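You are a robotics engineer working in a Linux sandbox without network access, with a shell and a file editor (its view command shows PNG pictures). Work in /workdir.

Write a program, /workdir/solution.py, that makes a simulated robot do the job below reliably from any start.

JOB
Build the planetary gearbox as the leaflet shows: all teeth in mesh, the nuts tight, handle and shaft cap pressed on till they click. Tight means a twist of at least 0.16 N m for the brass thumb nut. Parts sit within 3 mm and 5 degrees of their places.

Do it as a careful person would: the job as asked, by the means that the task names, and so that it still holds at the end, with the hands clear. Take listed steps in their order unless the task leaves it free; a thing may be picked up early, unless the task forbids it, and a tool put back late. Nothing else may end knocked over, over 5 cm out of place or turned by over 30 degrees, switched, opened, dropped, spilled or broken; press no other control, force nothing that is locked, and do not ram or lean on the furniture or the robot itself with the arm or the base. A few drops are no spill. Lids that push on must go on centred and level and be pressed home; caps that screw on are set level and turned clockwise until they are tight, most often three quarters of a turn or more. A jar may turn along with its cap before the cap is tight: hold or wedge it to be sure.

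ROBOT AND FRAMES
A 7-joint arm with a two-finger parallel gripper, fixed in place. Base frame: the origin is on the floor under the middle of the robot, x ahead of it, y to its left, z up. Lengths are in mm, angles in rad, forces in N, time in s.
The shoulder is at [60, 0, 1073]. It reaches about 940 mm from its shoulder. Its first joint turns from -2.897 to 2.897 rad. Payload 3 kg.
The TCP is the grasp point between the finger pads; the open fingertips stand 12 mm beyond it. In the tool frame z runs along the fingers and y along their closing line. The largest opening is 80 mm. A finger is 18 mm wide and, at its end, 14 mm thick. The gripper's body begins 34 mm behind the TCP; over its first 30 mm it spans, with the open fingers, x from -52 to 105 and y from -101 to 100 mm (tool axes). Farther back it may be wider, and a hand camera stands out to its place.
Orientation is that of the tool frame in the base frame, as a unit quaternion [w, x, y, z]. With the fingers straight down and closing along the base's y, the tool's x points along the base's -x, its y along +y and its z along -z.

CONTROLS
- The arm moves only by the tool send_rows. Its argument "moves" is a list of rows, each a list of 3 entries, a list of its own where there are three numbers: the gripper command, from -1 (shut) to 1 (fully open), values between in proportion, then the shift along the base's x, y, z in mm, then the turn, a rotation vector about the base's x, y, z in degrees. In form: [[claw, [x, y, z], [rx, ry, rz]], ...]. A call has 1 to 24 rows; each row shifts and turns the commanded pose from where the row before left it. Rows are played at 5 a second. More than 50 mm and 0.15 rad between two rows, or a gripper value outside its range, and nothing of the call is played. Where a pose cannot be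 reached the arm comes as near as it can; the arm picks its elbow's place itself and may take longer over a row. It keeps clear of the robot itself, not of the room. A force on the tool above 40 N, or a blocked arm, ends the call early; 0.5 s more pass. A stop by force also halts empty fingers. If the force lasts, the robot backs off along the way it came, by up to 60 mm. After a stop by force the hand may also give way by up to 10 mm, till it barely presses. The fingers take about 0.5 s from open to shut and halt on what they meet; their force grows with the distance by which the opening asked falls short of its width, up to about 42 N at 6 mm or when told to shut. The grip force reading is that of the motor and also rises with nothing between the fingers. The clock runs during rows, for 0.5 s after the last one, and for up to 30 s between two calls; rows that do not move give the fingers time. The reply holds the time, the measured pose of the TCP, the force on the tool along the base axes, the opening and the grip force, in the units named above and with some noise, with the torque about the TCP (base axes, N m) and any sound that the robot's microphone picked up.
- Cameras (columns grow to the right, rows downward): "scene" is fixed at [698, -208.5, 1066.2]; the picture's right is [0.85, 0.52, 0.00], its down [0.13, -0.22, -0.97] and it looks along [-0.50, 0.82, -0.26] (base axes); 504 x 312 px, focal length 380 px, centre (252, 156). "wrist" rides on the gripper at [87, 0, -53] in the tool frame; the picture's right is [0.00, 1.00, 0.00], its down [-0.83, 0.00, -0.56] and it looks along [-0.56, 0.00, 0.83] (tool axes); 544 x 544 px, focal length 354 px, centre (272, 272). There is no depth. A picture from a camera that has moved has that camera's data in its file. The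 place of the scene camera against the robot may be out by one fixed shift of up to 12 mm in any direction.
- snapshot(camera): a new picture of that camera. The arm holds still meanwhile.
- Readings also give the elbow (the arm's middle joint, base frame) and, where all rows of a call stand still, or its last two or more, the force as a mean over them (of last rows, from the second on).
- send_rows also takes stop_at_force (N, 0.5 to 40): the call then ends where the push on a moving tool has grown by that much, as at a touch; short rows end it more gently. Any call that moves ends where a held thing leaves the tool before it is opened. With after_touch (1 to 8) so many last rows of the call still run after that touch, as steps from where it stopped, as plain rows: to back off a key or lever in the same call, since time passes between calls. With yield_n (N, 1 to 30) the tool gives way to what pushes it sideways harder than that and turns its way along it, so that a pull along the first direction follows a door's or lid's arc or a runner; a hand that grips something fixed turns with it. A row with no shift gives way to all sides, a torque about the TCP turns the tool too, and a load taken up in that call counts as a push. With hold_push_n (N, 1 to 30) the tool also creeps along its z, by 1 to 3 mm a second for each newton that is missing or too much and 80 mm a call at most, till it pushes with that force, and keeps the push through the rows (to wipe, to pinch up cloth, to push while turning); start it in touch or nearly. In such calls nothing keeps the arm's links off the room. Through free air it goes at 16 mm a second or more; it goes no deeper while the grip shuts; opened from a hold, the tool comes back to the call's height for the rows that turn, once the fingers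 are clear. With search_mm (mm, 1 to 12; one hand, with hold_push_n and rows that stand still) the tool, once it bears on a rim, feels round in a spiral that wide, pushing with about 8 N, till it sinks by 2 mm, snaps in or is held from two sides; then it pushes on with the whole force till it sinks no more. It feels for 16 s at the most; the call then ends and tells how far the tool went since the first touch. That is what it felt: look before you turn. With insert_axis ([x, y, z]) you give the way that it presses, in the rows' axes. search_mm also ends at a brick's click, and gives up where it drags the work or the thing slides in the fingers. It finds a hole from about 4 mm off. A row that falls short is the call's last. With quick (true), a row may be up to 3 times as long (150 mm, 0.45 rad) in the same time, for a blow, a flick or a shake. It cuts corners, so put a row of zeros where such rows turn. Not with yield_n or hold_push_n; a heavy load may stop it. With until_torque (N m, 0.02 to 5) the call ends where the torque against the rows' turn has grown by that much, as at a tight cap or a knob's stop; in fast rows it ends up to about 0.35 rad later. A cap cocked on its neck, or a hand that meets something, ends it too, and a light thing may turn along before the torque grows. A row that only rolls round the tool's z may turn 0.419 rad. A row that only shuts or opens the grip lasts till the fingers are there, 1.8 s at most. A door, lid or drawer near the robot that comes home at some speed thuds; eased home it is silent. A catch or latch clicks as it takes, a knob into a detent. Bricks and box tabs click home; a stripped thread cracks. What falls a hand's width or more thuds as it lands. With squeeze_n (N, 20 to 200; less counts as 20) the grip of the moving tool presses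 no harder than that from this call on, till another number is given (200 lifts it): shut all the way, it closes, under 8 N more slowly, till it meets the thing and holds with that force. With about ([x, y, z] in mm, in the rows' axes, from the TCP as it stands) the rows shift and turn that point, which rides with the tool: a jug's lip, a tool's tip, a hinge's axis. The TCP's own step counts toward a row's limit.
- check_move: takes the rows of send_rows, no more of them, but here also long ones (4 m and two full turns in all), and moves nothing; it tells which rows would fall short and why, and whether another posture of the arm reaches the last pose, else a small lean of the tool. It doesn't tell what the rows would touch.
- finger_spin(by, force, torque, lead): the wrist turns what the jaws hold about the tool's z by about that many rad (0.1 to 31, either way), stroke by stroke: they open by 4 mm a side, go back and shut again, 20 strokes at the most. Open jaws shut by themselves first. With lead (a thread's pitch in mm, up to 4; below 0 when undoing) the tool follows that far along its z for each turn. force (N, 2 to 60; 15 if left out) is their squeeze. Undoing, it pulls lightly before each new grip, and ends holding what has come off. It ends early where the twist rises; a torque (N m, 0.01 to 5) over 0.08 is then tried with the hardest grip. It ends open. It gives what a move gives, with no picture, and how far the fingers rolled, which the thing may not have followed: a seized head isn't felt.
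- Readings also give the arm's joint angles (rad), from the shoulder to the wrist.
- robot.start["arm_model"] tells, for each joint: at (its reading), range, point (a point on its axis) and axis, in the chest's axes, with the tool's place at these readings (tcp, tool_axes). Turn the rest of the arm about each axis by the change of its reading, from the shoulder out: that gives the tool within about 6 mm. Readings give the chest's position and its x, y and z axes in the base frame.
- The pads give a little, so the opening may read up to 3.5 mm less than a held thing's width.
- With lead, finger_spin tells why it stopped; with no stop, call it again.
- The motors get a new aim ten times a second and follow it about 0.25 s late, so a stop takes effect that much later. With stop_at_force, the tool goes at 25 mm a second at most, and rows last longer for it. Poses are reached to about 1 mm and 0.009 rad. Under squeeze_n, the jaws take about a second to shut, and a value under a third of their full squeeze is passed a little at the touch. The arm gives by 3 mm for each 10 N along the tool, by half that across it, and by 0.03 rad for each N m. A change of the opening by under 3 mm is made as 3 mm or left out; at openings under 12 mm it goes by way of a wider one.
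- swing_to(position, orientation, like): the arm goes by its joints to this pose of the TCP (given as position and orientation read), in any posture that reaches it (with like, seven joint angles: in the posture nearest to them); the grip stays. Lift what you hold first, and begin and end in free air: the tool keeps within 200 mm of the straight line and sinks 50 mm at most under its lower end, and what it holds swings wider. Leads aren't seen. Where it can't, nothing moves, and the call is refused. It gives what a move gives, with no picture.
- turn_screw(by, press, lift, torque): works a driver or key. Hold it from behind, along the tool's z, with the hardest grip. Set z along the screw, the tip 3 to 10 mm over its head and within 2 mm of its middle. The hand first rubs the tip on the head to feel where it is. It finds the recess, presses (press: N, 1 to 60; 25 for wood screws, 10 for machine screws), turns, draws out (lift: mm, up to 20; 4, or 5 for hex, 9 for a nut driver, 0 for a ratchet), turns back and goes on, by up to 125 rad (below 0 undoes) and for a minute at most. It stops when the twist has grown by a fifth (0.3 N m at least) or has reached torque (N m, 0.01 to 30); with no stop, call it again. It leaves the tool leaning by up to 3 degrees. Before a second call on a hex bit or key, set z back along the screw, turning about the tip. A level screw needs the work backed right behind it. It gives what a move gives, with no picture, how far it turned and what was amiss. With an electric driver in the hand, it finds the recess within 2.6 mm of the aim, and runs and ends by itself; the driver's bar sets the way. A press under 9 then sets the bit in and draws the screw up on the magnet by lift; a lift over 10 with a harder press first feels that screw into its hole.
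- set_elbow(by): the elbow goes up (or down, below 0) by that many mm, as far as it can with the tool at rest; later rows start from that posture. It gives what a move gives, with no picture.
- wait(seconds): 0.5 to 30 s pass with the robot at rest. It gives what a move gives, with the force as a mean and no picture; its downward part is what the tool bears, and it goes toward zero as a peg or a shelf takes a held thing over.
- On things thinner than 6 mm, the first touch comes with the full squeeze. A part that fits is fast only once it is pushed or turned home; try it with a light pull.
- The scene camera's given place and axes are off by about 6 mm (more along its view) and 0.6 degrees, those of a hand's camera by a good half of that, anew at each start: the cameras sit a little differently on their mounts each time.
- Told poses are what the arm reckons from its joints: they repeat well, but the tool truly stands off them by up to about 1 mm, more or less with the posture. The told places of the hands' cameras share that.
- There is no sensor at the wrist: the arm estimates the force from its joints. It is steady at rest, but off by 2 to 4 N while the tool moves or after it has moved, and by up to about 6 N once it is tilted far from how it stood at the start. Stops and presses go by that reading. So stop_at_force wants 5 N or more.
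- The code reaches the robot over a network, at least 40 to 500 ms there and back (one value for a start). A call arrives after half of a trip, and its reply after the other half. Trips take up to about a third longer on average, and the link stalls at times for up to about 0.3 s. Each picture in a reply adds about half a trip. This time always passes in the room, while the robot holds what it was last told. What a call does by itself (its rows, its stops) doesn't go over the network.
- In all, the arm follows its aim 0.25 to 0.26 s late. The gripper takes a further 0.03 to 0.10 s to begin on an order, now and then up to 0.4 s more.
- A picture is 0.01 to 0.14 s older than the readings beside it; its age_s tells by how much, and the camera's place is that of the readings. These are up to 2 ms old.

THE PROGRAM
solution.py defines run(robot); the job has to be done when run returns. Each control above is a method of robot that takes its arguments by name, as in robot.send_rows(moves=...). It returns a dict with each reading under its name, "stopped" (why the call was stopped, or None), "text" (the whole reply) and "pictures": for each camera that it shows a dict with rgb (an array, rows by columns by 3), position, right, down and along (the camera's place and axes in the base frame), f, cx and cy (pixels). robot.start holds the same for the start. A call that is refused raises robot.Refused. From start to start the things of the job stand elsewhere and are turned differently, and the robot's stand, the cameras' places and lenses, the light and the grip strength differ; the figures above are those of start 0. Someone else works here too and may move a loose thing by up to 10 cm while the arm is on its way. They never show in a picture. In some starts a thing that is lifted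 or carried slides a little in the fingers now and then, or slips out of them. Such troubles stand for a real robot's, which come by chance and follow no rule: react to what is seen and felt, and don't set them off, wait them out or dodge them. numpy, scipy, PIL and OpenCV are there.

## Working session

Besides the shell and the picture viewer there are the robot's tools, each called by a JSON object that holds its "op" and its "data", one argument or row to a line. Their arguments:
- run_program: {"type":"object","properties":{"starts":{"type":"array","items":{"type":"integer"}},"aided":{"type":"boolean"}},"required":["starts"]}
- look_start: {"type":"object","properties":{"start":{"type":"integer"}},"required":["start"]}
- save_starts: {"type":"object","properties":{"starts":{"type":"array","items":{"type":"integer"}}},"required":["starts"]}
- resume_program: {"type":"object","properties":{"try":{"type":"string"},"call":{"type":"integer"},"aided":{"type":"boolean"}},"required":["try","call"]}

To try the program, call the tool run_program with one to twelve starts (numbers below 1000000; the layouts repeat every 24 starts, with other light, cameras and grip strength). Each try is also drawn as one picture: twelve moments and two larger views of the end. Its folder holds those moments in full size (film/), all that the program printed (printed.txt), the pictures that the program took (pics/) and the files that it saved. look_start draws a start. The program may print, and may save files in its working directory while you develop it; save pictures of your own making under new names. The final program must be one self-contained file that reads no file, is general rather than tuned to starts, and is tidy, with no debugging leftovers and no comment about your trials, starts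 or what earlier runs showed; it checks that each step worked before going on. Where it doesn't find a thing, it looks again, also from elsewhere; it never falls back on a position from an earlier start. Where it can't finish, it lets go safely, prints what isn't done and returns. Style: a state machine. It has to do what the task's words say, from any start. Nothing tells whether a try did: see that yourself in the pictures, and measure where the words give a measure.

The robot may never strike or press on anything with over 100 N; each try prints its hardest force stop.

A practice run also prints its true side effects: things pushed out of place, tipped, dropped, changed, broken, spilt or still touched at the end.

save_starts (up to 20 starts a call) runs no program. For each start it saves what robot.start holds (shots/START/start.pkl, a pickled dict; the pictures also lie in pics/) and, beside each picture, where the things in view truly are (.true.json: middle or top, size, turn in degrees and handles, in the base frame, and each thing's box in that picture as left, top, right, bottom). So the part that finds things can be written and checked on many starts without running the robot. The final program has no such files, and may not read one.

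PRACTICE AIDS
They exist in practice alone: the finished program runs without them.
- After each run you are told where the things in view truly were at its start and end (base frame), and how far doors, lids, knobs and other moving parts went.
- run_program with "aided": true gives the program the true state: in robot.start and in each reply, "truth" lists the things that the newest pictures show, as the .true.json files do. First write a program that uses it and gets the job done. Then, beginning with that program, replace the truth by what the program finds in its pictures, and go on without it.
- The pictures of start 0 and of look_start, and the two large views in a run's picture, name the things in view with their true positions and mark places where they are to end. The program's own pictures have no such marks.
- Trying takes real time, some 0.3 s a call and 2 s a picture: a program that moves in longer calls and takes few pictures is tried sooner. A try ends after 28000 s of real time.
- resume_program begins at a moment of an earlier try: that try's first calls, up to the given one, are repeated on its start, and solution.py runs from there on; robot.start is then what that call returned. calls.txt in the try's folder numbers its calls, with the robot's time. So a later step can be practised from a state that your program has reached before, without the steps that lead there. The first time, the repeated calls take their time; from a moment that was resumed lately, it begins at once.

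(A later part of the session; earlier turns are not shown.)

```bash
cd /workdir; cat dev/m7_job.py
```

```text
# ----------------------------------------------------------------------------------------------
# The job, as a state machine: each state is a method that returns the next one.
# ----------------------------------------------------------------------------------------------

SURE, LIKELY = 0.5, 0.36
NUT_TWIST, NUT_TURNS, PITCH = 0.19, 6.1, 1.0
PRESSED = {BEARING: 12, CAP: 0, HANDLE: 0}  # the push fits, and the opening of the fingers that press them home
SNUG = (*PRESSED, NUT)  # the parts that have to meet their seat within a millimetre


class Dropped(Exception):
    """The part has left the fingers."""


class Slipped(Exception):
    """The fingers have lost their place on the part, but still hold it by something."""


class Stuck(Exception):
    """The job cannot go on."""


class Part:
    """A loose part, and the grasps that have failed on it."""

    def __init__(self, kind, pose):
        self.kind, self.pose = kind, pose
        self.failed, self.ends_known = [], kind.shape not in (CAP, HANDLE)

    @property
    def middle(self):
        return apply(self.pose, self.kind.shape.middle)


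class Job:
    def __init__(self, robot):
        self.robot, self.arm = robot, Arm(robot)
        self.box = self.room = None
        self.loose = []
        self.part = self.grasp = self.width = None  # the part in work, the tool's pose on it and its width there
        self.clearance = 13  # how much wider than the part the fingers open
        self.gripped, self.sag = None, 0  # the opening as it was gripped, and how much lower than known it may hang
        self.held = self.taken = None  # the part's pose in the tool frame, as last seen and as it was gripped
        self.last_held = self.last_seen = None
        self.views, self.turned = [], 0  # the pictures of the seat, and the turn that the carrier is to be given
        self.seated_tool, self.drop = None, 0.0  # the tool's pose with the part seated, and how far the hand stays above it
        self.started = self.fastened = self.hexagon_seen = False
        self.setbacks = self.misses = self.blocked = 0
        self.popped, self.redone, self.doubts = False, [], []

    def run(self):
        state = self.find_foot
        state = getattr(self, "first", state)  # dev
        while state:
            checkpoint(self, state)  # dev
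            note("=====", state.__name__, self.box and self.box.done < len(self.box.steps) and self.box.step.kind.name, self.arm.reply["clock"], "call", CALLS[0])  # dev
            try:
                state = state()
            except Dropped:
                note("DROPPED")  # dev
                self.held, self.last_seen = None, self.arm.pose[:3, 3]
                state = self.search
            except Slipped:
                note("SLIPPED")  # dev
                self.gripped, self.sag = self.arm.gap, 20 + self.part.kind.shape.radius
                state = self.set_down
            except (Stuck, self.robot.Refused) as reason:
                print("Stopped:", reason)
                state = self.withdraw if state != self.withdraw else self.report

    # --- States: finding things ---------------------------------------------------------------

    def find_foot(self):
        """Finds the foot, from the scene picture or by looking round, and calibrates the hand camera on it."""
        arm = self.arm
        sight_fingers(arm.camera, [View(self.robot.start["pictures"]["wrist"], arm.camera, arm.gap)])
        scene = View(self.robot.start["pictures"]["scene"], Camera(), None)
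        places = [foot[:3, 3] for foot in self.feet_in(scene, arm.shoulder, 900, 30)[:2]]
        for place in places + [arm.around(640, bearing, TABLE) for bearing in (45, 0, 90, -45, 135, -90)]:
            self.go(self.over(place, 220, 0, -10, 70))
            view = arm.look()
            for foot in self.feet_in(view, place, 330, 9)[:2]:
                foot, _ = best_of(FOOT, [foot @ turn("z", a) for a in range(-60, 60, 3)], grid(4, 1), [view])
                foot, share = fit(FOOT, foot, [view], [4, 4, 2, 0.5, 0.5, 3])
                if share > SURE:
                    self.box = Gearbox(level(foot))
                    return self.survey
        raise Stuck("the foot was not found")

    def survey(self):
        """Looks at the foot from four sides and over the table on both sides of it."""
        arm, centre = self.arm, self.box.foot[:3, 3]
        close = []
        for roll, opening in ((150, 60), (70, 25), (-70, 45), (0, 80)):
            arm.opening = opening
            self.go(self.over(centre, 160, roll, 0, 10))
            close.append(arm.look())
        sight_fingers(arm.camera, close)
        self.box.foot = calibrate(arm.camera, close, self.box.foot)
        rim = apply(self.box.foot, [polar(r, a) for r in (98, 104) for a in range(0, 360, 6)])
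        arm.camera.white = np.median(np.vstack([v.read(v.project(rim[v.shows(rim)])) for v in close]), 0)
        views = self.sweep(((-110, -15, (-130, -260, -380)), (20, -5, (-320, -170, 0, 170, 320, 440)), (-110, -15, (370, 250, 130))))
        self.box = Gearbox(calibrate(arm.camera, close + [v for v in views if v.shows(centre)], self.box.foot))
        note("FOOT", self.box.foot[:3, 3], yaw_of(self.box.foot), "mount", difference(arm.camera.mount, NOMINAL_MOUNT), arm.camera.white)  # dev
        self.room = Surroundings(close + views, self.box.foot)
        for kind in KINDS.values():
            self.detect(kind, views, centre, 560, [self.room.table + BOARD + min(0.6 * kind.shape.top, 16)])
        return self.choose

    def search(self):
        """Looks for a part that was dropped or moved: first where it was last seen, then all over the table."""
        self.setback("it cannot be found")
        self.started = self.fastened = False
        arm, kind, centre = self.arm, self.box.step.kind, self.last_seen
        self.loose = [part for part in self.loose if part is not self.part]
        arm.opening = 80
        views = []
        for radius, stands in ((150, ((150, -50, 0, 30), (190, 40, -15, 40), (150, 0, -15, 110))),
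                               (240, ((200, -80, 0, 0), (200, 80, 0, 0), (220, 0, -20, 160)))):
            if centre is not None:
                views += self.look_from([self.over(centre, *stand) for stand in stands])
            if views:
                self.locate_gearbox(views)
                if self.detect(kind, views, centre, radius, self.room.table + np.arange(8, 90, 12), True):
                    return self.choose
        for rows in (((-110, -15, (-380, -260, -130, 130, 250, 370)), (20, -5, (440, 320, 170, 0, -170, -320))),
                     ((-190, -15, (-480, -330, -180, 0, 180, 330, 480)), (-40, -5, (580, 500, -450, -540)))):
            views += self.sweep(rows)
            self.locate_gearbox(views)
            if self.detect(kind, views, self.box.foot[:3, 3], 660, self.room.table + np.array([8, 20, 40]), True):
                return self.choose
        raise Stuck(f"no {kind.name} was found")

    # --- States: taking a part ----------------------------------------------------------------

    def choose(self):
        """Picks the loose part for the next step, and a grasp that suits its seat too."""
        box, shape = self.box, self.box.step.kind.shape
        if box.done == len(box.steps):
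            return self.inspect
        parts = [part for part in self.loose if part.kind is box.step.kind]
        for part in parts:
            if not self.started and (self.is_started(part.pose) or self.is_seated(part.pose)):
                self.loose.remove(part)
                if shape not in SNUG:
                    return self.finish(part.pose)
                self.part, self.started = part, True
        if shape is HANDLE and abs(box.crank_offset()) > 8 and self.setbacks < 6:
            self.turned = -round(box.crank_offset())
            return self.steer
        if self.started:
            return self.regrip if shape is NUT else self.press
        if not parts:
            self.part = self.last_seen = None
            return self.search
        fallen = [part for part in parts if apart(part.pose, box.foot) < 88]
        if shape in (BEARING, RING) and not fallen:
            self.turned = self.carrier_turn()
            if self.turned or np.linalg.norm(box.tip) > 2:
                return self.steer
        if shape is CRANK and not self.hexagon_seen:
            return self.sight_hexagon
        plans = [(plan, part) for part in fallen or parts for plan in [self.plan(part)] if plan]
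        if not plans:
            self.part = (fallen or parts)[0]
            return self.make_way
        (_, self.grasp, self.width, self.clearance), self.part = min(plans, key=lambda item: item[0][0])
        return self.approach if self.part.ends_known else self.tell_ends

    def make_way(self):
        """No grasp is left on the part: turns the carrier off it, tries the failed grasps anew or looks again."""
        part = self.part
        self.turned = self.freeing_turn(part) if part.kind.shape is BEARING and apart(part.pose, self.box.foot) < 88 else 0
        if self.turned:
            return self.steer
        if part.failed:
            part.failed = []
            return self.choose
        self.blocked += 1
        if self.blocked > 2:
            raise Stuck(f"the hand cannot get at the {part.kind.name}")
        self.last_seen = part.middle
        return self.search

    def sight_hexagon(self):
        """Measures the turn of the sun's hexagon, which the crank will hide."""
        box, self.arm.opening = self.box, 80
        views = self.look_from([self.over(box.foot[:3, 3], 135, roll, 0, 0) for roll in (60, -30)])
        self.locate_gearbox(views)
        self.hexagon_seen = box.measure_hexagon(views)
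        if not self.hexagon_seen:
            self.setback("the sun's hexagon cannot be made out")
        return self.choose

    def tell_ends(self):
        """Finds out at which end of the cap or the handle the hole is."""
        arm, part = self.arm, self.part
        shape, ends = part.kind.shape, {}
        arm.opening = 80
        for height, outward in ((shape.top, 1), (0, -1)):
            normal = outward * part.pose[:3, 2]
            stands = [self.aimed(part.middle, 135, yaw, lean) for yaw in range(0, 360, 15) for lean in (0, -15)]
            stands = [(unit(apply(tool, NOMINAL_MOUNT[:3, 3]) - part.middle) @ normal - abs(arm.posture(tool)[3]) / 2000, tool)
                      for tool in stands if self.reaches(tool) and overlap(tool, hand_boxes(80), self.obstacles(), 8) < -5]
            facing, tool = max(stands, key=lambda stand: stand[0], default=(0, None))
            if facing > 0.35:
                self.go(tool)
                view = arm.look()
                if not self.resight(view):
                    return self.search
                if part.pose[:3, 2] @ normal * outward < 0.9:
                    self.setback("it keeps moving")
                    return self.choose
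                ends[outward] = hollowness(view, part.pose, height)
        note("ENDS", ends)  # dev
        if ends.get(1, 0.2) > ends.get(-1, 0.2):
            part.pose = tidied(part.kind, part.pose @ shift(2 * shape.middle) @ turn("x", 180))
        part.ends_known = True
        return self.choose

    def approach(self):
        """Looks at the part from above, comes down round it and looks again. A round part is first seen from the side."""
        arm, part = self.arm, self.part
        kind, before, hover = part.kind, part.pose, shift(0, 0, 48) @ self.grasp
        arm.opening = min(80, self.width + 34)
        self.go(hover if kind.period else self.rolled(hover))
        views = [arm.look()]
        if not self.resight(views[0]):
            return self.search
        change = difference(part.pose, before)
        if np.linalg.norm(change[:3]) > 7 or np.linalg.norm(swing(part.pose[:3, 2], before[:3, 2])) > 9:
            self.setback("it keeps moving")
            return self.choose
        arm.opening = min(80, self.width + self.clearance)
        if not kind.period:
            self.go(hover)
        arm.trim(shift(0, 0, 32) @ self.grasp_now(before))
        if arm.trim(shift(0, 0, 5) @ self.grasp_now(before), 4, stop_at_force=8):
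            views.append(arm.look())
            tilt = 0.4 if tilt_of(part.pose) < 2 else 3
            spin = 3 if kind.period or tilt > 1 else 0.01
            part.pose, share = fit(kind.shape, part.pose, views, [3, 3, 3, tilt, tilt, spin], self.neighbours(part), 7)
            note("DOWN", difference(part.pose, before), share, part.pose[:3, 3]); mark(views[1], "down", [(kind.shape, part.pose)])  # dev
            if share < LIKELY - 0.06:
                self.last_seen = part.middle
                arm.rise(40)
                return self.search
            grasp = self.grasp_now(before)
            if arm.trim(grasp, 2.5, stop_at_force=8) or arm.pose[2, 3] - grasp[2, 3] < 1.5:
                self.grasp = grasp
                return self.take
        self.setback("the fingers meet something on their way to it")
        part.failed.append(self.grasp)
        arm.rise(40)
        return self.choose

    def take(self):
        """Shuts the fingers on the part, which centres it between them, and lifts it."""
        arm, part = self.arm, self.part
        held = shift(0, -(inverse(arm.pose) @ self.grasp)[1, 3], 0) @ inverse(arm.pose) @ part.pose
        arm.grip(0)
        if not -5 < arm.gap - self.width < 3:
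            part.failed.append(self.grasp)
            self.last_seen = part.middle
            arm.grip(self.width + self.clearance)
            arm.rise(40)
            return self.search
        self.held = self.taken = held
        self.loose.remove(part)
        self.gripped, self.sag, self.misses = arm.gap, 0, 0
        arm.rise(14, 4)
        self.check_grip()
        return self.carry

    # --- States: putting it in its place ------------------------------------------------------

    def carry(self):
        """Takes the part to above its seat, clear of the gearbox wherever that may stand. A snug seat is first seen from the side."""
        step, place = self.box.step, self.placing(self.held, self.width)
        if not place:
            return self.set_down
        self.seated_tool, self.views = self.box.seat(step, place[1]) @ inverse(self.held), []
        above = shift(0, 0, 94 - step.height) @ self.seated_tool
        self.go(self.rolled(above) if step.kind.shape in SNUG else above)
        return self.align

    def align(self):
        """Measures the seat and the held part in one picture, and brings the part just over the seat."""
        arm, box, step = self.arm, self.box, self.box.step
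        view, snug = arm.look(), step.kind.shape in SNUG
        view.load = [(step.kind.shape, view.tool @ self.held)]
        self.views = self.views[:snug] + [view]
        if not box.measure(self.views):
            self.setback("the gearbox cannot be made out")
            self.refind_gearbox()
< truncated lines 298-770 >
...n for margin in margins if overlap(tool, boxes, points, margin) < 0)
                held = inverse(tool) @ part.pose
                onward = self.placing(held, width) or self.resting(held, width, part.middle, part)
                weighed += 1 if part.kind.period or tilt_of(part.pose) > 25 or not onward or onward[0] > 80 else 8
                if onward and (not best or cost + onward[0] < best[0]):
                    best = cost + onward[0], tool, width, clearance
        note("PLAN", part.kind.name, clearance, best and (round(best[0], 1), self.arm.posture(best[1])))  # dev
        return best

    def placing(self, held, width, near=None):
        """The cheapest way to seat a held part, as cost, twist and the height from which it has to slide down."""
        box, step = self.box, self.box.step
        if step.kind.shape is NUT and abs(apply(held, NUT.middle)[0]) > 1.5:
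            return None
        points = np.vstack([cloud(box.bodies()[:1 if step.kind.shape is BEARING else None]), self.room.leaflet])
        boxes, options = hand_boxes(width + (10 if step.kind.shape in PRESSED else 6)), []
        for twist, cost in box.twists():
            if near is not None and not step.kind.period:
                twist += wrap(yaw_of(inverse(box.seat(step)) @ near @ held), 15)
            tool = box.seat(step, twist) @ inverse(held)
            if tool[2, 2] < (-0.997 if step.kind.shape is NUT else -0.84) and self.reaches(tool, 0) and self.reaches(shift(0, 0, 70) @ tool, 0):
                if step.kind.shape is NUT:
                    cost += 0.1 * abs(self.arm.posture(tool)[3] - 75)
                if near is not None:
                    cost += 12 * (np.linalg.norm(difference(tool, near)[3:]) > 8)
                options.append((cost + self.strain(tool), twist, tool))
        best = None
        for cost, twist, tool in sorted(options, key=lambda option: option[0]):
            if best and cost > best[0]:
                break
            if step.kind.shape is BEARING:
                tool = box.motion(box.pressed_tip()) @ shift(0, 0, 6) @ tool
                cost += self.strain(tool) if self.reaches(tool, 6) else np.inf
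            drop = max(0.0, overlap(tool, boxes, points, 3 if near is None else 2))
            cost += drop + 0.2 * max(0.0, overlap(tool, boxes, points, 7) - drop)
            if drop < (step.depth - 9 if step.depth > 20 else 0.5) and cost < (best[0] if best else np.inf):
                best = cost, twist, drop
        return best

    def pressing(self, near=None, turned=0):
        """The cheapest way to press the next part home, as cost and the tool's pose on the seated part."""
        box, step = self.box, self.box.step
        shape = step.kind.shape
        points = np.vstack([cloud([body for body in box.bodies() if body[0] not in (CARRIER, BEARING)]), self.room.leaflet])
        options = []
        for yaw in range(0, 360, 10):
            touch = hand([0, 0, shape.top + FINGERTIP], yaw)
            tool = box.motion(box.pressed_tip(), turned) @ box.seat(step) @ touch
            if self.reaches(tool, 8) and self.reaches(shift(0, 0, 60) @ tool):
                away = 0 if near is None else abs(self.arm.posture(tool)[3] - self.arm.posture(near)[3])
                options.append((self.strain(tool) + 0.05 * away, touch, tool))
        for cost, touch, tool in sorted(options, key=lambda option: option[0]):
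            if overlap(tool, hand_boxes(PRESSED[shape] + 2), points, 4) < -2:
                return cost, touch
        return None

    def carrier_turn(self):
        """How far to turn the carrier: so that the next bearing can be pressed on, and at last as the leaflet shows it."""
        if self.box.step.kind.shape is not BEARING:
            turned = round(wrap(60 - self.box.angle, 120))
            return turned if abs(turned) > 8 and self.setbacks < 3 else 0
        best = None
        for turned in sorted(range(-180, 180, 15), key=abs):
            cost = 0.05 * abs(turned) + 4 * (turned != 0)
            plan = self.pressing(None, turned) if not best or cost + 3 < best[0] else None
            if plan and (not best or cost + plan[0] < best[0]):
                best = cost + plan[0], turned
        if not best:
            raise Stuck("the hand cannot press a bearing onto the carrier")
        return best[1]

    def freeing_turn(self, part):
        """How far to turn the carrier so that the hand gets at a part that has fallen under it."""
        angle = self.box.angle
        for turned in (25, -25, 50, -50):
            self.box.angle = angle + turned
            plan, self.box.angle = self.plan(part), angle
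            if plan:
                return turned
        return 0

    def steering(self, step, opening, turned):
        """The best pose of the tool on the carrier or the crank to turn it from, with a free pin or the arm between the fingers."""
        box, options = self.box, []
        fixed = [body for body in box.bodies() if body[0] in (FOOT, NUT, CAP)]
        points = np.vstack([cloud(fixed + [(part.kind.shape, part.pose) for part in self.loose]), self.room.leaflet])
        motions = [np.eye(4)] + [box.motion(0 * UP, angle) for angle in np.linspace(0, turned, 7)]
        if step is box.crank:
            ways = itertools.product([0], [(26, 0, 1.5)], (0, 180), (0, 10, -10))
        else:
            ways = itertools.product(THIRDS, [(PIN_RADIUS, 0, 16.5)], (0, 180, 25, -25, 155, 205), (0, 10, -10))
        for angle, point, yaw, lean in ways:
            hold = turn("z", angle) @ hand(point, yaw, lean) @ shift(0, 0, -FINGERTIP)
            tools = [motion @ box.seat(step) @ hold for motion in motions]
            rolls = [self.arm.posture(tool)[3] for tool in tools]
            if all(self.reaches(tool) for tool in tools) and np.abs(np.diff(rolls)).max() < 90:
                busy = 50 * (box.step.kind.shape is BEARING and angle == box.step.angle and self.started)
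                options.append((max(map(self.strain, tools)) + 4 * (yaw % 180 > 0) + 0.2 * abs(lean) + busy, hold, tools))
        for _, hold, tools in sorted(options, key=lambda option: option[0]):
            if all(overlap(tool, hand_boxes(opening), points, 3) < 0 for tool in tools):
                return hold
        raise Stuck(f"the hand cannot get at the {step.kind.name}")

    def resting(self, held, width, near, part=None):
        """The cheapest way to put a held part down on a board, as cost and pose of the tool."""
        arm, room, kind = self.arm, self.room, (part or self.part).kind
        points = np.vstack([self.obstacles(part), room.boards + 2.5 * UP])
        tall = points[points[:, 2] > room.table + BOARD + 1]
        costs = (np.linalg.norm(room.spots[:, :2] - near[:2], axis=1) + 2 * np.abs(np.linalg.norm(room.spots[:, :2] - arm.shoulder[:2], axis=1) - 560)
                 - 4 * np.minimum(room.room, kind.shape.radius + 25))
        spots = []
        for spot in room.spots[np.argsort(costs)]:
            if all(apart(spot, other) > 50 for other in spots) and np.linalg.norm(tall[:, :2] - spot[:2], axis=1).min() > kind.shape.radius + 22:
                spots.append(spot)
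                if len(spots) == 3:
                    break
        options = []
        for spot, lean in itertools.product(spots, (0, 8, -8, 15, -15, 20, 24, 28, -22, -30, -38, -45, -50)):
            tilt = tilt_of(tidied(kind, hand(spot, 0, lean) @ held))
            for roll in range(-90, 181, 45):
                tool = hand(spot, arm.bearing(spot) + roll, lean)
                middle = apply(tool @ held, kind.shape.middle)
                tool = shift(*(spot - middle)[:2], spot[2] - lowest(kind.shape, tool @ held)) @ tool
                options.append((tilt + 0.3 * self.strain(tool), tool))
        best = None
        for cost, tool in sorted(options, key=lambda option: option[0]):
            if best and cost > best[0]:
                break
            if self.reaches(tool) and self.reaches(shift(0, 0, 60) @ tool):
                drop = max(0.0, overlap(tool, hand_boxes(width + 13), points, 3), room.table + BOARD + 1 - underside(tool, hand_boxes(20)))
                if drop < 8 and (not best or cost + 2 * drop < best[0]):
                    best = cost + 2 * drop, shift(0, 0, drop) @ tool
        return best and (best[0] + 80, best[1])

    def free_roll(self, tool, opening, limit):
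        """How far toward a limit the tool can roll from a pose, within the wrist's range and clear of everything."""
        points, boxes, sign = self.obstacles(), hand_boxes(opening), np.sign(limit)
        points = points[np.linalg.norm(points[:, :2] - tool[:2, 3], axis=1) > 14]
        spare = 150 + sign * (self.arm.posture(tool)[3] - 45)
        angles = sign * np.linspace(0, np.clip(spare, 0, abs(limit)), 16)
        return float(next((a for a, b in zip(angles, angles[1:]) if overlap(tool @ turn("z", b), boxes, points, 3) > -1), angles[-1]))

    def rolled(self, tool):
        """The same pose rolled by up to a quarter turn, for a look from the side."""
        now = self.arm.posture(self.arm.pose)[3] - self.arm.posture(tool)[3]
        angles = [self.free_roll(tool, max(self.arm.opening, self.width) + 8, limit) for limit in (80, -80)]
        angle = max(angles, key=lambda a: abs(a) - 0.1 * abs(a + now))
        return tool @ turn("z", angle)

    def grasp_now(self, before):
        """The planned grasp, carried along from the part's earlier pose to its present one."""
        return self.part.pose @ inverse(before) @ self.grasp

    def over(self, point, height, roll, lean, back):
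        """A pose for looking at a point, at a height over the table and short of the point."""
        arm = self.arm
        bearing = arm.bearing(point)
        return arm.within_reach(hand(arm.around(max(arm.range(point) - back, 380), bearing, TABLE + height), bearing + roll, lean))

    @staticmethod
    def aimed(point, distance, yaw, lean):
        """The pose of the tool whose camera looks straight at a point."""
        return hand(point, yaw, lean) @ shift(-apply(NOMINAL_MOUNT, [0, 0, distance]))

    # --- Moving -------------------------------------------------------------------------------

    def go(self, goal):
        if not self.travel(goal):
            raise Stuck("the arm does not get where it should")

    def look_from(self, stands):
        """Takes a picture from each of those poses that the arm gets to."""
        return [self.arm.look() for stand in stands if self.travel(stand)]

    def travel(self, goal):
        """Travels to a pose, as low as the hand and what it holds stay well clear of everything. Tells whether it got there."""
        arm = self.arm
        for _ in range(3):
            route = arm.route(arm.aim, goal)
            rises = np.array([self.headroom(tool) for tool in route])
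            heights = ndimage.maximum_filter1d(np.array([tool[2, 3] for tool in route]) + rises, 3)
            corners = [arm.within_reach(shift(0, 0, max(0, height - tool[2, 3])) @ tool, 0) for tool, height in zip(route, heights)]
            if apart(arm.aim, goal) < 3 and len(route) == 2:
                corners = []
            arrived = arm.follow(corners + [goal])
            self.check_grip()
            if arrived:
                return True
            arm.rise(30, 10)
        return False

    def headroom(self, tool):
        """How far a pose on the way has to be raised."""
        if not self.room:
            return 0.0
        boxes = hand_boxes(max(self.arm.gap, self.arm.opening))
        if self.held is not None:
            boxes = np.vstack([boxes, box_round(self.part.kind.shape, shift(0, 0, self.sag) @ self.held)])
        floor = self.room.table + BOARD + 8 + max([24] + [part.kind.shape.top for part in self.loose])
        if apart(tool, self.box.foot) < 105 + (self.part.kind.shape.radius * 2 if self.held is not None else 45):
            floor = self.room.table + 94
        return max(0.0, floor - underside(tool, boxes), overlap(tool, boxes, self.obstacles(), 12) + 6)

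    def sweep(self, rows):
        """Takes pictures along arcs round the shoulder, each given by range, lean and lengths from the foot."""
        arm, centre, stands = self.arm, self.box.foot[:3, 3], []
        for beyond, lean, lengths in rows:
            distance = np.clip(arm.range(centre) + beyond, 380, 770)
            bearings = arm.bearing(centre) + np.degrees(np.array(lengths) / distance)
            stands += [arm.within_reach(hand(arm.around(distance, a, TABLE + 220), a, lean)) for a in bearings]
        return self.look_from(stands)

    def left(self):
        """How far the tool still is above the pose in which the part is seated."""
        return self.arm.pose[2, 3] - self.seated_tool[2, 3]

    def descend(self, height, stride, force):
        if self.left() > height + 0.3:
            self.arm.trim(shift(0, 0, height) @ self.seated_tool, stride, stop_at_force=force)
            self.check_grip()

    def probe(self, moves, height, enough, stride, force):
        """Descends to a height as aimed, and then under each of the moves, until the tool is low enough. Tells whether it is."""
        goal = self.seated_tool
        self.descend(height, stride, force)
        for move in moves:
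            if self.left() >= enough:
                self.arm.rise(2)
                self.seated_tool = move @ goal
                self.arm.trim(shift(0, 0, self.left() + 1) @ self.seated_tool)
                self.descend(height, stride, force)
        return self.left() < enough

    def rock(self, tip):
        """Moves the tool along with the carrier, from its present tip to another."""
        arm, box = self.arm, self.box
        if np.linalg.norm(tip - box.tip) > 0.5:
            arm.play([box.motion(between) @ arm.aim for between in np.linspace(box.tip, tip, 7)[1:]])
            box.tip = tip

    def put_down(self, tool):
        arm = self.arm
        self.go(shift(0, 0, 12 + self.sag) @ tool)
        arm.trim(shift(0, 0, -1) @ tool, 2, stop_at_force=6)
        self.held = None
        arm.grip(self.width + 13)
        arm.rise(45, 10)

    def check_grip(self):
        if self.held is not None:
            self.last_held = self.held
            if self.arm.gap < 3 or "left the tool" in (self.arm.reply["stopped"] or ""):
                raise Dropped
            if abs(self.arm.gap - self.gripped) > 4:
                raise Slipped

    def listen(self):
        """Notes what has been heard: the cap and the handle snap as they take, and the cap pops if it comes off."""
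        sounds, self.arm.sounds = self.arm.sounds, ""
        self.fastened |= self.box.step.kind.shape in (CAP, HANDLE) and ("snap" in sounds or "click" in sounds)
        self.popped |= "pop" in sounds

    def setback(self, reason):
        self.setbacks += 1
        note("SETBACK", reason)  # dev
        if self.setbacks > 14:
            raise Stuck(f"{self.box.step.kind.name}: {reason}")


def run(robot):
    Job(robot).run()
```

```bash
cd /workdir; sed -n 292,540p dev/m7_job.py
```

```text
        view, snug = arm.look(), step.kind.shape in SNUG
        view.load = [(step.kind.shape, view.tool @ self.held)]
        self.views = self.views[:snug] + [view]
        if not box.measure(self.views):
            self.setback("the gearbox cannot be made out")
            self.refind_gearbox()
            return self.carry
        if not self.resight_held(view):
            raise Slipped
        box.recount(self.views, 0)
        mark(view, "align", box.bodies() + [(step.kind.shape, view.tool @ self.held)])  # dev
        place = self.placing(self.held, self.width, self.seated_tool)
        if not place:
            return self.set_down
        _, twist, self.drop = place
        self.seated_tool = box.seat(step, twist) @ inverse(self.held)
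        offset = difference(arm.pose, self.seated_tool)
        note("OFFSET", offset, "drop", self.drop)  # dev
        far = np.linalg.norm(offset[:2]) > 8 or np.linalg.norm(offset[3:]) > 10
        if far:
            if not snug or len(self.views) > 1:
                self.setback("its seat keeps moving")
            self.go(shift(0, 0, 94 - step.height) @ self.seated_tool)
        if self.left() > step.depth + 22:
            arm.trim(shift(0, 0, self.left() - 3) @ self.seated_tool)
            clear = arm.trim(shift(0, 0, step.depth + 7) @ self.seated_tool, 5, stop_at_force=10)
            self.check_grip()
            return self.align if clear else self.back_off
        if far:
            return self.align
        for height in (5.5, 4, 2.5, 1.2):
            arm.trim(shift(0, 0, step.depth + height) @ self.seated_tool)
            self.check_grip()
            if apart(arm.pose, self.seated_tool) < (0.3 if snug else 0.5):
                break
        note("AIMED", difference(arm.pose, self.seated_tool))  # dev
        return self.start if step.kind.shape in PRESSED else self.lower

    def lower(self):
        """Lets the part down onto its shaft, pin or posts as far as the hand can follow it, feeling for the hole and the mesh."""
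        arm, step = self.arm, self.box.step
        shape, entered = step.kind.shape, max(step.depth - 6, self.drop)
        shifts = [shift(polar(radius, angle)) for radius, pitch in ((0.9, 60), (1.8, 40)) for angle in range(0, 360, pitch)]
        if not self.probe([] if shape in (PLANET, CRANK, NUT) else shifts[:15 if self.misses else 6], entered, step.depth - 2.5, 1.5, 8):
            if shape is NUT:
                arm.feel(8, -UP)
                self.check_grip()
                self.seated_tool = shift(*difference(arm.pose, self.seated_tool)[:2], 0) @ self.seated_tool
                self.descend(entered, 1.5, 8)
            if self.left() > step.depth - 2.5 and shape is not CRANK:
                return self.back_off
        if shape is NUT:
            return self.spin
        centre = shift((self.seated_tool @ self.held)[:3, 3])
        sizes = {PLANET: (4, 8, 12), SUN: (4, 8, 12), CRANK: (5, 10, 16, 22, 28)}.get(shape, ())
        twists = [centre @ turn("z", sign * size) @ inverse(centre) for size in sizes for sign in (1, -1)]
        if self.probe([np.eye(4), *twists], self.drop or -1, self.drop + 2.2, 3, 9 if twists else 12):
            return self.release
        return self.back_off

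    def back_off(self):
        """Lifts a part that did not go down, to look at it again."""
        self.setback("it does not go onto its seat")
        self.misses, self.hexagon_seen = self.misses + 1, False
        self.arm.rise(max(self.box.step.depth + 8 - self.left(), 5), 5)
        self.check_grip()
        if self.misses > (1 if self.box.step is self.box.crank else 2):
            return self.set_down
        return self.carry if self.box.step.kind.shape in SNUG else self.align

    def spin(self):
        """Runs the nut down its stud, in strokes as long as the wrist and the room allow."""
        arm, wanted = self.arm, 360 * (NUT_TURNS if self.held is not None else np.clip(self.left() / PITCH + 0.5, 1.5, NUT_TURNS))
        first, angle, turned, self.held = arm.aim, 0.0, 0.0, None
        back, forth = (self.free_roll(first, self.width + 10, limit) for limit in (-330, 330))
        if forth - back < 70:
            raise Stuck("there is no room to turn the nut")
        while turned < wanted:
            if arm.opening or forth < 60:
                arm.roll(first, angle, back, self.width + 10)
                angle = back
            stroke = min(forth - angle, max(wanted - turned, 30))
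            turned += stroke
            first = shift(0, 0, -min(PITCH * stroke / 360, max(self.left(), 0))) @ first
            arm.roll(first, angle, angle + stroke, 0)
            angle, arm.opening = angle + stroke, self.width + 10
        arm.roll(first, angle, np.clip(angle, back, forth - 60), self.width + 10)
        return self.tighten

    def regrip(self):
        """Brings the open fingers round a nut that sits on its stud."""
        arm, box, step = self.arm, self.box, self.box.step
        point, yaw, self.width = step.kind.grips[0]
        self.last_held = inverse(hand(point, yaw) @ shift(0, 0, -FINGERTIP))
        place = self.placing(self.last_held, self.width + 6)
        if not place:
            raise Stuck("the hand cannot get at the nut")
        arm.opening = self.width + 12
        self.go(shift(0, 0, 35) @ box.seat(step, place[1]) @ inverse(self.last_held))
        pose, share = self.sight_on_seat([arm.look()])
        if share < LIKELY or not self.is_started(pose):
            self.last_seen = pose[:3, 3]
            return self.search
        self.seated_tool = box.seat(step, place[1]) @ inverse(self.last_held)
        for height in (25, max(self.misfit(pose)[1], 0)):
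            arm.trim(shift(0, 0, height) @ self.seated_tool, 4, stop_at_force=8)
        return self.spin

    def tighten(self):
        """Turns the nut on in small steps until the twist has risen, and reads that against the open hand."""
        arm = self.arm
        arm.grip(0)
        twists = [arm.twist()]
        while len(twists) < 24 and twists[-1] - twists[0] < NUT_TWIST + 0.05:
            arm.play([arm.aim @ turn("z", 2.5)])
            twists.append(arm.twist())
        arm.grip(self.width + 10)
        twist = twists[-1] - arm.twist()
        note("TWIST", round(twist, 2), np.array(twists))  # dev
        self.fastened, self.misses = twist > NUT_TWIST, self.misses + 1
        return self.retreat if self.fastened or self.misses > 6 else self.spin

    def start(self):
        """Pushes a bearing, the cap or the handle on until it stays there, following the carrier if that tips."""
        arm, box, step = self.arm, self.box, self.box.step
        self.descend(step.depth - 1.8, 1.5, 8)
        self.rock(box.pressed_tip())
        axis, touch = box.seat(step)[:3, 2], arm.pose
        if self.misses:
            arm.feel(12, -axis)
            self.listen()
            self.check_grip()
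        for force in (9, 13, 17):
            if np.linalg.norm(arm.pose[:3, 3] - touch[:3, 3]) < 6 and not self.fastened:
                arm.push(force, 1.2, -axis)
                self.listen()
                self.check_grip()
        arm.push(4, 1.6, -axis)
        view = arm.look()
        view.load = [(step.kind.shape, view.tool @ self.held)]
        box.measure([view])
        self.resight_held(view)
        aside, height, tilt = self.misfit(arm.pose @ self.held)
        note("STARTED", np.array([aside, height, tilt])); mark(view, "start", box.bodies() + [(step.kind.shape, view.tool @ self.held)])  # dev
        if not self.fastened and (height > step.depth - 3.2 or tilt > 12 and height > step.depth - 5):
            self.rock(0.55 * box.tip)
            return self.back_off
        self.held, self.started = None, True
        arm.grip(self.width + 10)
        arm.line(shift(18 * axis) @ arm.aim, 6)
        box.tip = 0.55 * box.tip
        return self.press

    def press(self):
        """Pushes the started part home with the fingertips."""
        arm, box, step = self.arm, self.box, self.box.step
        shape, plan = step.kind.shape, self.pressing(arm.pose)
        if not plan:
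            if shape is not BEARING:
                raise Stuck(f"the hand cannot press the {step.kind.name} home")
            self.turned = self.carrier_turn()
            return self.steer
        arm.opening, touch = PRESSED[shape], plan[1]
        self.go(shift(0, 0, step.depth + 18) @ box.seat(step) @ touch)
        pose, share = self.sight_on_seat([arm.look()])
        aside, height, tilt = self.misfit(pose)
        if share < LIKELY - 0.06 or aside > 2.8 or tilt > 20:
            self.last_seen = pose[:3, 3]
            return self.search
        for clearance in (9, 3, 0.5):
            arm.trim(box.seat(step) @ shift(0, 0, height + clearance) @ touch, 6, stop_at_force=12)
        self.rock(box.pressed_tip())
        seat = box.seat(step)
        self.seated_tool, self.last_held = seat @ touch, inverse(touch)
        for force in (23, 30, 30):
            arm.push(force, 2.4, -seat[:3, 2])
            self.listen()
            note("PRESSED", self.left(), self.fastened)  # dev
            if self.fastened or shape is BEARING and self.left() < 0.3:
                break
        arm.push(4, 1.6, -seat[:3, 2])
        arm.line(shift((step.depth + 4) * seat[:3, 2]) @ arm.aim, 5)
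        box.tip = 0.55 * box.tip
        return self.retreat

    def steer(self):
        """Takes the carrier by a pin or the crank by its arm, sets it level and turns it to where the next step needs it."""
        arm, box, turned = self.arm, self.box, self.turned
        step, width = (box.crank, 16) if box.crank in box.seated else (box.carrier, 7.7)
        self.setback(f"the {step.kind.name} does not stay where it is put")
        arm.opening, hold = width + 10.5, self.steering(step, width + 10.5, turned)
        before = box.seat(step) @ hold
        self.go(shift(0, 0, 28) @ before)
        if not box.measure([arm.look()]) or apart(before, box.seat(step) @ hold) > 12:
            self.refind_gearbox()
            return self.choose
        if all([arm.trim(box.seat(step) @ shift(0, 0, height) @ hold, 6, stop_at_force=8) for height in (13, 0)]):
            if np.linalg.norm(box.tip) > 2:
                arm.grip(0)
                self.rock(0 * UP)
            arm.grip(width + 4.3)
            if turned:
                angles = np.linspace(0, turned + np.copysign(3, turned), 2 + abs(turned) // 6)[1:]
                arm.play([box.motion(box.tip, angle) @ arm.aim for angle in angles])
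                box.angle += turned / step.ratio
        arm.grip(width + 10.5)
        arm.rise(40, 10)
        views = [arm.look()]
        box.measure(views)
        box.recount(views, self.started)
        return self.choose

    def release(self):
        self.held = None
        self.arm.grip(self.width + 6)
        return self.retreat

    def retreat(self):
        self.arm.rise(max(35, 92 - self.box.step.height - self.left()), 10)
        self.arm.grip(80)
        return self.check

    def check(self):
        """Makes sure by sight that the part sits in its place, and that it has clicked or is tight if it has to."""
        arm, box, step = self.arm, self.box, self.box.step
        views = [arm.look()]
        twist = yaw_of(inverse(box.seat(step)) @ self.seated_tool @ self.last_held)
        while True:
            pose, share = self.sight_on_seat(views, twist)
            clicked = self.fastened and step.kind.shape in PRESSED and self.is_started(pose) and self.misfit(pose)[1] < 3
            if share > LIKELY - 0.04 and (clicked or self.is_seated(pose)):
                if self.fastened or step.kind.shape not in (NUT, CAP, HANDLE):
                    return self.finish(pose)
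                if self.started and self.misses > 0:
                    self.doubts.append(f"the {step.kind.name} is down, but was not felt or heard to be fast")
                    return self.finish(pose)
            if share > LIKELY and self.is_started(pose):
                self.setback("it does not go home")
                self.started, self.misses = True, self.misses + 1
                return self.choose
            if len(views) == 2:
                self.last_seen = pose[:3, 3]
                return self.search
            self.go(self.over(pose[:3, 3], 140, 50 if arm.posture(arm.pose)[3] < 0 else -50, 0, 0))
            views.append(arm.look())

    def finish(self, pose):
        self.box.add(pose)
        self.listen()
```

```bash
cd /workdir; sed -n 540,775p dev/m7_job.py
```

```text
        self.listen()
        self.part, self.started, self.fastened = None, False, False
        self.setbacks = self.misses = self.blocked = 0
        return self.choose

    def set_down(self):
        """Puts the held part on a free spot of a board, as upright as the hand can get it, to take it anew."""
        arm, part = self.arm, self.part
        self.setback("it cannot be held in a way that fits")
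        rest = self.resting(self.held, self.width, arm.pose[:3, 3])
        if not rest:
            raise Stuck(f"there is no place to put the {part.kind.name} down")
        self.put_down(rest[1])
        pose = rest[1] @ self.last_held
        self.last_seen = apply(pose, part.kind.shape.middle)
        if self.sag or tilt_of(tidied(part.kind, pose)) > 30:
            return self.search
        part.pose = level(tidied(part.kind, pose))
        part.pose[2, 3], part.failed = self.room.table + BOARD, []
        self.loose.append(part)
        return self.choose

    # --- States: the end ----------------------------------------------------------------------

    def inspect(self):
        """Looks the finished gearbox over from two sides, and goes back to a part that has come off or loose."""
        box = self.box
        views = self.look_from([self.over(box.foot[:3, 3], 165, roll, 0, 10) for roll in (-45, 45)])
        self.locate_gearbox(views)
        bodies, amiss = box.bodies(), []
        for k, step in enumerate(box.steps, 1):
            if step.height > 50:
                shape, seat = bodies[k]
                pose, share = fit(shape, seat, views, [1, 1, 1, 1, 1, 2 if step.kind.period else 0.01], bodies[:k] + bodies[k + 1:], 4)
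                error = difference(pose, seat)
                note("INSPECT", step.kind.name, error, share); mark(views[1], "inspect", bodies[::-1])  # dev
                if share < LIKELY or np.linalg.norm(error[:3]) > 2.5 or tilt_of(pose) > 5 or shape is CAP and self.popped:
                    amiss.append(step)
        for step in amiss:
            if step.kind.shape in SNUG and step not in self.redone:
                box.reopen(step)
                self.redone.append(step)
                self.started, self.popped = True, self.popped and step.kind.shape is not CAP
                return self.choose
        self.doubts += [f"the {step.kind.name} is not seen in its place at the end" for step in amiss]
        return self.withdraw

    def withdraw(self):
        """Puts down what is still in the fingers and takes the hand away."""
        arm = self.arm
        try:
            if self.held is not None:
                arm.rise(max(0, self.room.table + 95 - lowest(self.part.kind.shape, arm.pose @ self.held)), 5)
                rest = self.resting(self.held, self.width, arm.pose[:3, 3])
                if rest:
                    self.put_down(rest[1])
        except (Dropped, Slipped):
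            arm.grip(80)
        arm.rise(max(0, TABLE + 170 - arm.pose[2, 3]), 10)
        return self.report

    def report(self):
        box = self.box or Gearbox()
        left = [step.kind.name for step in box.steps[box.done:]]
        print("Not fitted: " + ", ".join(left) + "." if left else "All parts of the gearbox are fitted.")
        for doubt in self.doubts:
            print("Not made sure of:", doubt)

    # --- Seeing -------------------------------------------------------------------------------

    def feet_in(self, view, centre, radius, spread):
        """Rough poses of the foot that a view suggests, the likeliest first."""
        points = [p for p in propose(BASE, [view], centre, radius, [TABLE + 8]) if 300 < self.arm.range(p) < 880 and view.shows(p)]
        found = [best_of(FOOT, [shift(*p[:2], TABLE) @ turn("z", a) for a in range(0, 120, 10)], grid(spread, spread / 9), [view])
                 for p in points[:10]]
        return [pose for pose, _ in sorted(found, key=lambda item: -item[1])]

    def locate_gearbox(self, views):
        """Follows the gearbox in those views that show it, also if it was pushed aside."""
        box = self.box
        views = nearest_views(views, box.foot[:3, 3], 2)
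        if not views or box.measure(views):
            return
        for foot in self.feet_in(views[0], box.foot[:3, 3], 200, 9)[:2]:
            foot[2, 3] = self.room.table
            turns = [shift(foot[:3, 3] - box.foot[:3, 3]) @ box.foot @ turn("z", a) for a in range(-60, 60, 2)]
            foot, _ = best_of(FOOT, turns, grid(4, 1), views, [(s, shift(foot[:3, 3] - box.foot[:3, 3]) @ p) for s, p in box.bodies()[1:]])
            before, box.foot = box.foot, foot
            if box.measure(views):
                return
            box.foot = before

    def refind_gearbox(self):
        self.locate_gearbox(self.look_from([self.over(self.box.foot[:3, 3], 200, roll, -10, 40) for roll in (-40, 40)]))

    def detect(self, kind, views, centre, radius, heights, tumbled=False):
        """Adds to the loose parts those of a kind that the views show and that are not yet known."""
        wanted = kind.count - sum(item.kind is kind for item in self.loose + self.box.seated)
        known = self.box.bodies() + [(part.kind.shape, part.pose) for part in self.loose]
        taken = cloud([body for body in known if body[0] is not FOOT])
        found, tried = [], 0
        for point in propose(kind, views, centre, radius, heights):
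            near = nearest_views(views, point)
            if (len(near) < 2 or self.room.covers(point) or self.arm.range(point) > 930 or not tumbled and apart(point, self.box.foot) < 95
                    or kind.period <= 60 and np.linalg.norm(taken - point, axis=1).min(initial=99) < 6):
                continue
            others = [body for body in known if apart(body[1], point) < body[0].radius + 110]
            pose, share = recognise(kind, near, point, others, tumbled)
            tried += 1
            if share > LIKELY and self.can_rest(kind, pose, taken):
                found.append((share, Part(kind, pose)))
            note("  seen", kind.name, point, share, pose is not None and (pose[:3, 3], round(tilt_of(pose)), self.can_rest(kind, pose, taken)))  # dev
            if sum(share > 0.6 for share, _ in found) >= wanted or tried >= wanted + 6:
                break
        new = []
        for _, part in sorted(found, key=lambda item: -item[0]):
            if len(new) < wanted and all(np.linalg.norm(part.middle - other.middle) > 12 for other in new):
                new.append(part)
        self.loose += new
        note("DETECT", kind.name, [(p.pose[:3, 3], round(tilt_of(p.pose))) for p in new])  # dev
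        return new

    def can_rest(self, kind, pose, taken):
        """Tells whether a pose is one that something supports, and no other part's place."""
        height, middle = lowest(kind.shape, pose) - self.room.table, apply(pose, kind.shape.middle)
        on_gearbox = apart(middle, self.box.foot) < 90 + kind.shape.radius
        inside = kind.shape.contains(apply(inverse(pose), taken)).sum()
        if apart(middle, self.box.foot) < 84 and height < 8:
            return False
        return -4 < height < (95 if on_gearbox else 30) and inside < 25

    def neighbours(self, part):
        bodies = self.box.bodies() + [(other.kind.shape, other.pose) for other in self.loose if other is not part]
        return [body for body in bodies if apart(body[1], part.pose) < body[0].radius + 100]

    def resight(self, view):
        """Refines the pose of the part in work from near by. Tells whether it is still about there."""
        part, kind, others = self.part, self.part.kind, self.neighbours(self.part)
        self.last_seen = part.middle
        flat = tilt_of(part.pose) < 2.5
        pose, _ = best_of(kind.shape, [level(part.pose) if flat else part.pose], grid(5, 0.7), [view], others)
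        tilt = 0.3 if flat else 4
        pose, share = fit(kind.shape, pose, [view], [2, 2, 1.5, tilt, tilt, 4 if kind.period or not flat else 0.01], others, 4)
        note("RESIGHT", difference(pose, part.pose), share, colour_score(kind, pose[None], [view])); mark(view, "hover", [(kind.shape, pose)])  # dev
        if share < LIKELY + 0.06:
            other, better = recognise(kind, [view], part.middle, others)
            if better > share + 0.08:
                pose, share, part.ends_known = other, better, kind.shape not in (CAP, HANDLE)
        part.pose = oriented(kind, pose, [view], others)
        return share > LIKELY

    def resight_held(self, view):
        """Measures how the part sits in the fingers: as it was gripped, or else swivelled and slid along or across them."""
        kind, others, view.load = self.part.kind, self.box.bodies(), []
        across, spin = (1, 2) if kind.period else (0.3, 0.01)
        pose, share = fit(kind.shape, view.tool @ self.taken, [view], [across, 0.5, 1, 0.7, 1.5, spin], others, 5, view.tool)
        note("HELD", difference(inverse(view.tool) @ pose, self.taken), share)  # dev
        angles = np.linspace(-1, 1, 17) * (40 if kind.period <= 60 else 20)
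        turns = [view.tool @ shift(0, 0, 7) @ turn("y", a) @ shift(0, 0, -7) @ self.taken for a in angles]
        taken = self.taken  # dev
        for reach, sigma, margin in ((0.7, 0.6, 0.05), (8.4, 3, 0.09)):
            if share < 0.7 - margin * 2:
                shifts = [(x, 0, z) for x in np.arange(-reach, reach + 0.1, 0.7) for z in np.arange(-8, 10.1, 0.6)]
                slid, _ = best_of(kind.shape, turns, np.array(shifts) @ view.tool[:3, :3].T, [view], others)
                slid, better = fit(kind.shape, slid, [view], [sigma, 0.5, 3, 1.5, 6, spin], others, 4, view.tool)
                note("SLID", reach, difference(inverse(view.tool) @ slid, taken), better)  # dev
                if better > share + margin:
                    pose, share, self.taken = slid, better, inverse(view.tool) @ slid
        if share > 0.25:
            self.held = inverse(view.tool) @ pose
        view.load = [(kind.shape, view.tool @ self.held)]
        return share > 0.25

    def sight_on_seat(self, views, twist=0.0):
        """Measures the gearbox and the next part, somewhere on the way down to its seat. Gives its pose and the fit's share."""
        box, step = self.box, self.box.step
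        shape, period = step.kind.shape, step.kind.period
        box.measure(views, [(shape, box.seat(step, twist))])
        turns = [box.seat(step, twist + a) for a in (range(-12, 13, 3) if period else [0])]
        pose, _ = best_of(shape, turns, np.outer(np.arange(-2, step.depth, 0.7), turns[0][:3, 2]), views, box.bodies())
        pose, share = fit(shape, pose, views, [0.4, 0.4, 1, 1.5, 1.5, 3 if period else 0.01], box.bodies(), 3)
        note("ON SEAT", difference(pose, box.seat(step, twist)), share); mark(views[-1], "check", box.bodies() + [(shape, pose)])  # dev
        return pose, share

    def misfit(self, pose):
        """How far the next part stands aside from its seat's axis and above its seat, and its tilt."""
        error = inverse(self.box.seat(self.box.step)) @ tidied(self.box.step.kind, pose)
        return np.linalg.norm(error[:2, 3]), error[2, 3], tilt_of(error)

    def is_seated(self, pose):
        aside, height, tilt = self.misfit(pose)
        return aside < 2.2 and -3.5 < height < (1.3 if self.box.step.kind.shape in PRESSED else 2.2) and tilt < 4.5

    def is_started(self, pose):
        aside, height, tilt = self.misfit(pose)
        return self.box.step.kind.shape in SNUG and aside < 2.5 and -3.5 < height < self.box.step.depth - 1 and tilt < 15

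    # --- Planning -----------------------------------------------------------------------------

    def obstacles(self, but=None):
        bodies = self.box.bodies() + [(part.kind.shape, part.pose) for part in self.loose if part is not but]
        return np.vstack([cloud(bodies), self.room.points])

    def reaches(self, tool, spare=3):
        length, roll = self.arm.slack(tool)
        return length > spare and roll > 14

    def strain(self, tool):
        """A cost for poses that lean, or are near the end of the arm's reach or of the wrist's roll."""
        length, roll = self.arm.slack(tool)
        return (0.25 * tilt_of(tool @ FINGERS_DOWN) + 0.7 * max(0, 18 - length) + 0.2 * max(0, 40 - roll)
                + 0.02 * abs(self.arm.posture(tool)[3]))

    def plan(self, part):
        """The cheapest grasp on a part, as cost, pose of the tool, width and clearance. A tight one is the last resort."""
        return (self.cheapest(part, grasps(part.kind, part.pose), 13, (9, 5, 2))
                or self.cheapest(part, edge_grasps(part.kind, part.pose), 7, (2, 0.7)))

    def cheapest(self, part, candidates, clearance, margins):
        points, own = self.obstacles(part), apply(part.pose, part.kind.shape.cloud)
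        points = points[np.abs(points[:, :2] - part.middle[:2]).max(1) < 300]
        options = [(self.strain(tool), tool, width) for tool, width in candidates
                   if self.reaches(tool) and self.reaches(shift(0, 0, 60) @ tool) and underside(tool, BODY_BOXES) > self.room.table + 1
                   and all(np.linalg.norm(difference(tool, failed) / [9, 9, 9, 25, 25, 25]) > 1 for failed in part.failed)]
        best, weighed = None, 0
        for cost, tool, width in sorted(options, key=lambda option: option[0]):
            if best and (cost > best[0] or weighed > 48):
                break
            boxes = hand_boxes(width + clearance)
            if overlap(tool, boxes, points, margins[-1]) < 0 and overlap(tool, BODY_BOXES, np.vstack([own, points + 3 * UP]), 1) < 0:
                cost += 9 - next(margin for margin in margins if overlap(tool, boxes, points, margin) < 0)
                held = inverse(tool) @ part.pose
                onward = self.placing(held, width) or self.resting(held, width, part.middle, part)
                weighed += 1 if part.kind.period or tilt_of(part.pose) > 25 or not onward or onward[0] > 80 else 8
                if onward and (not best or cost + onward[0] < best[0]):
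                    best = cost + onward[0], tool, width, clearance
```

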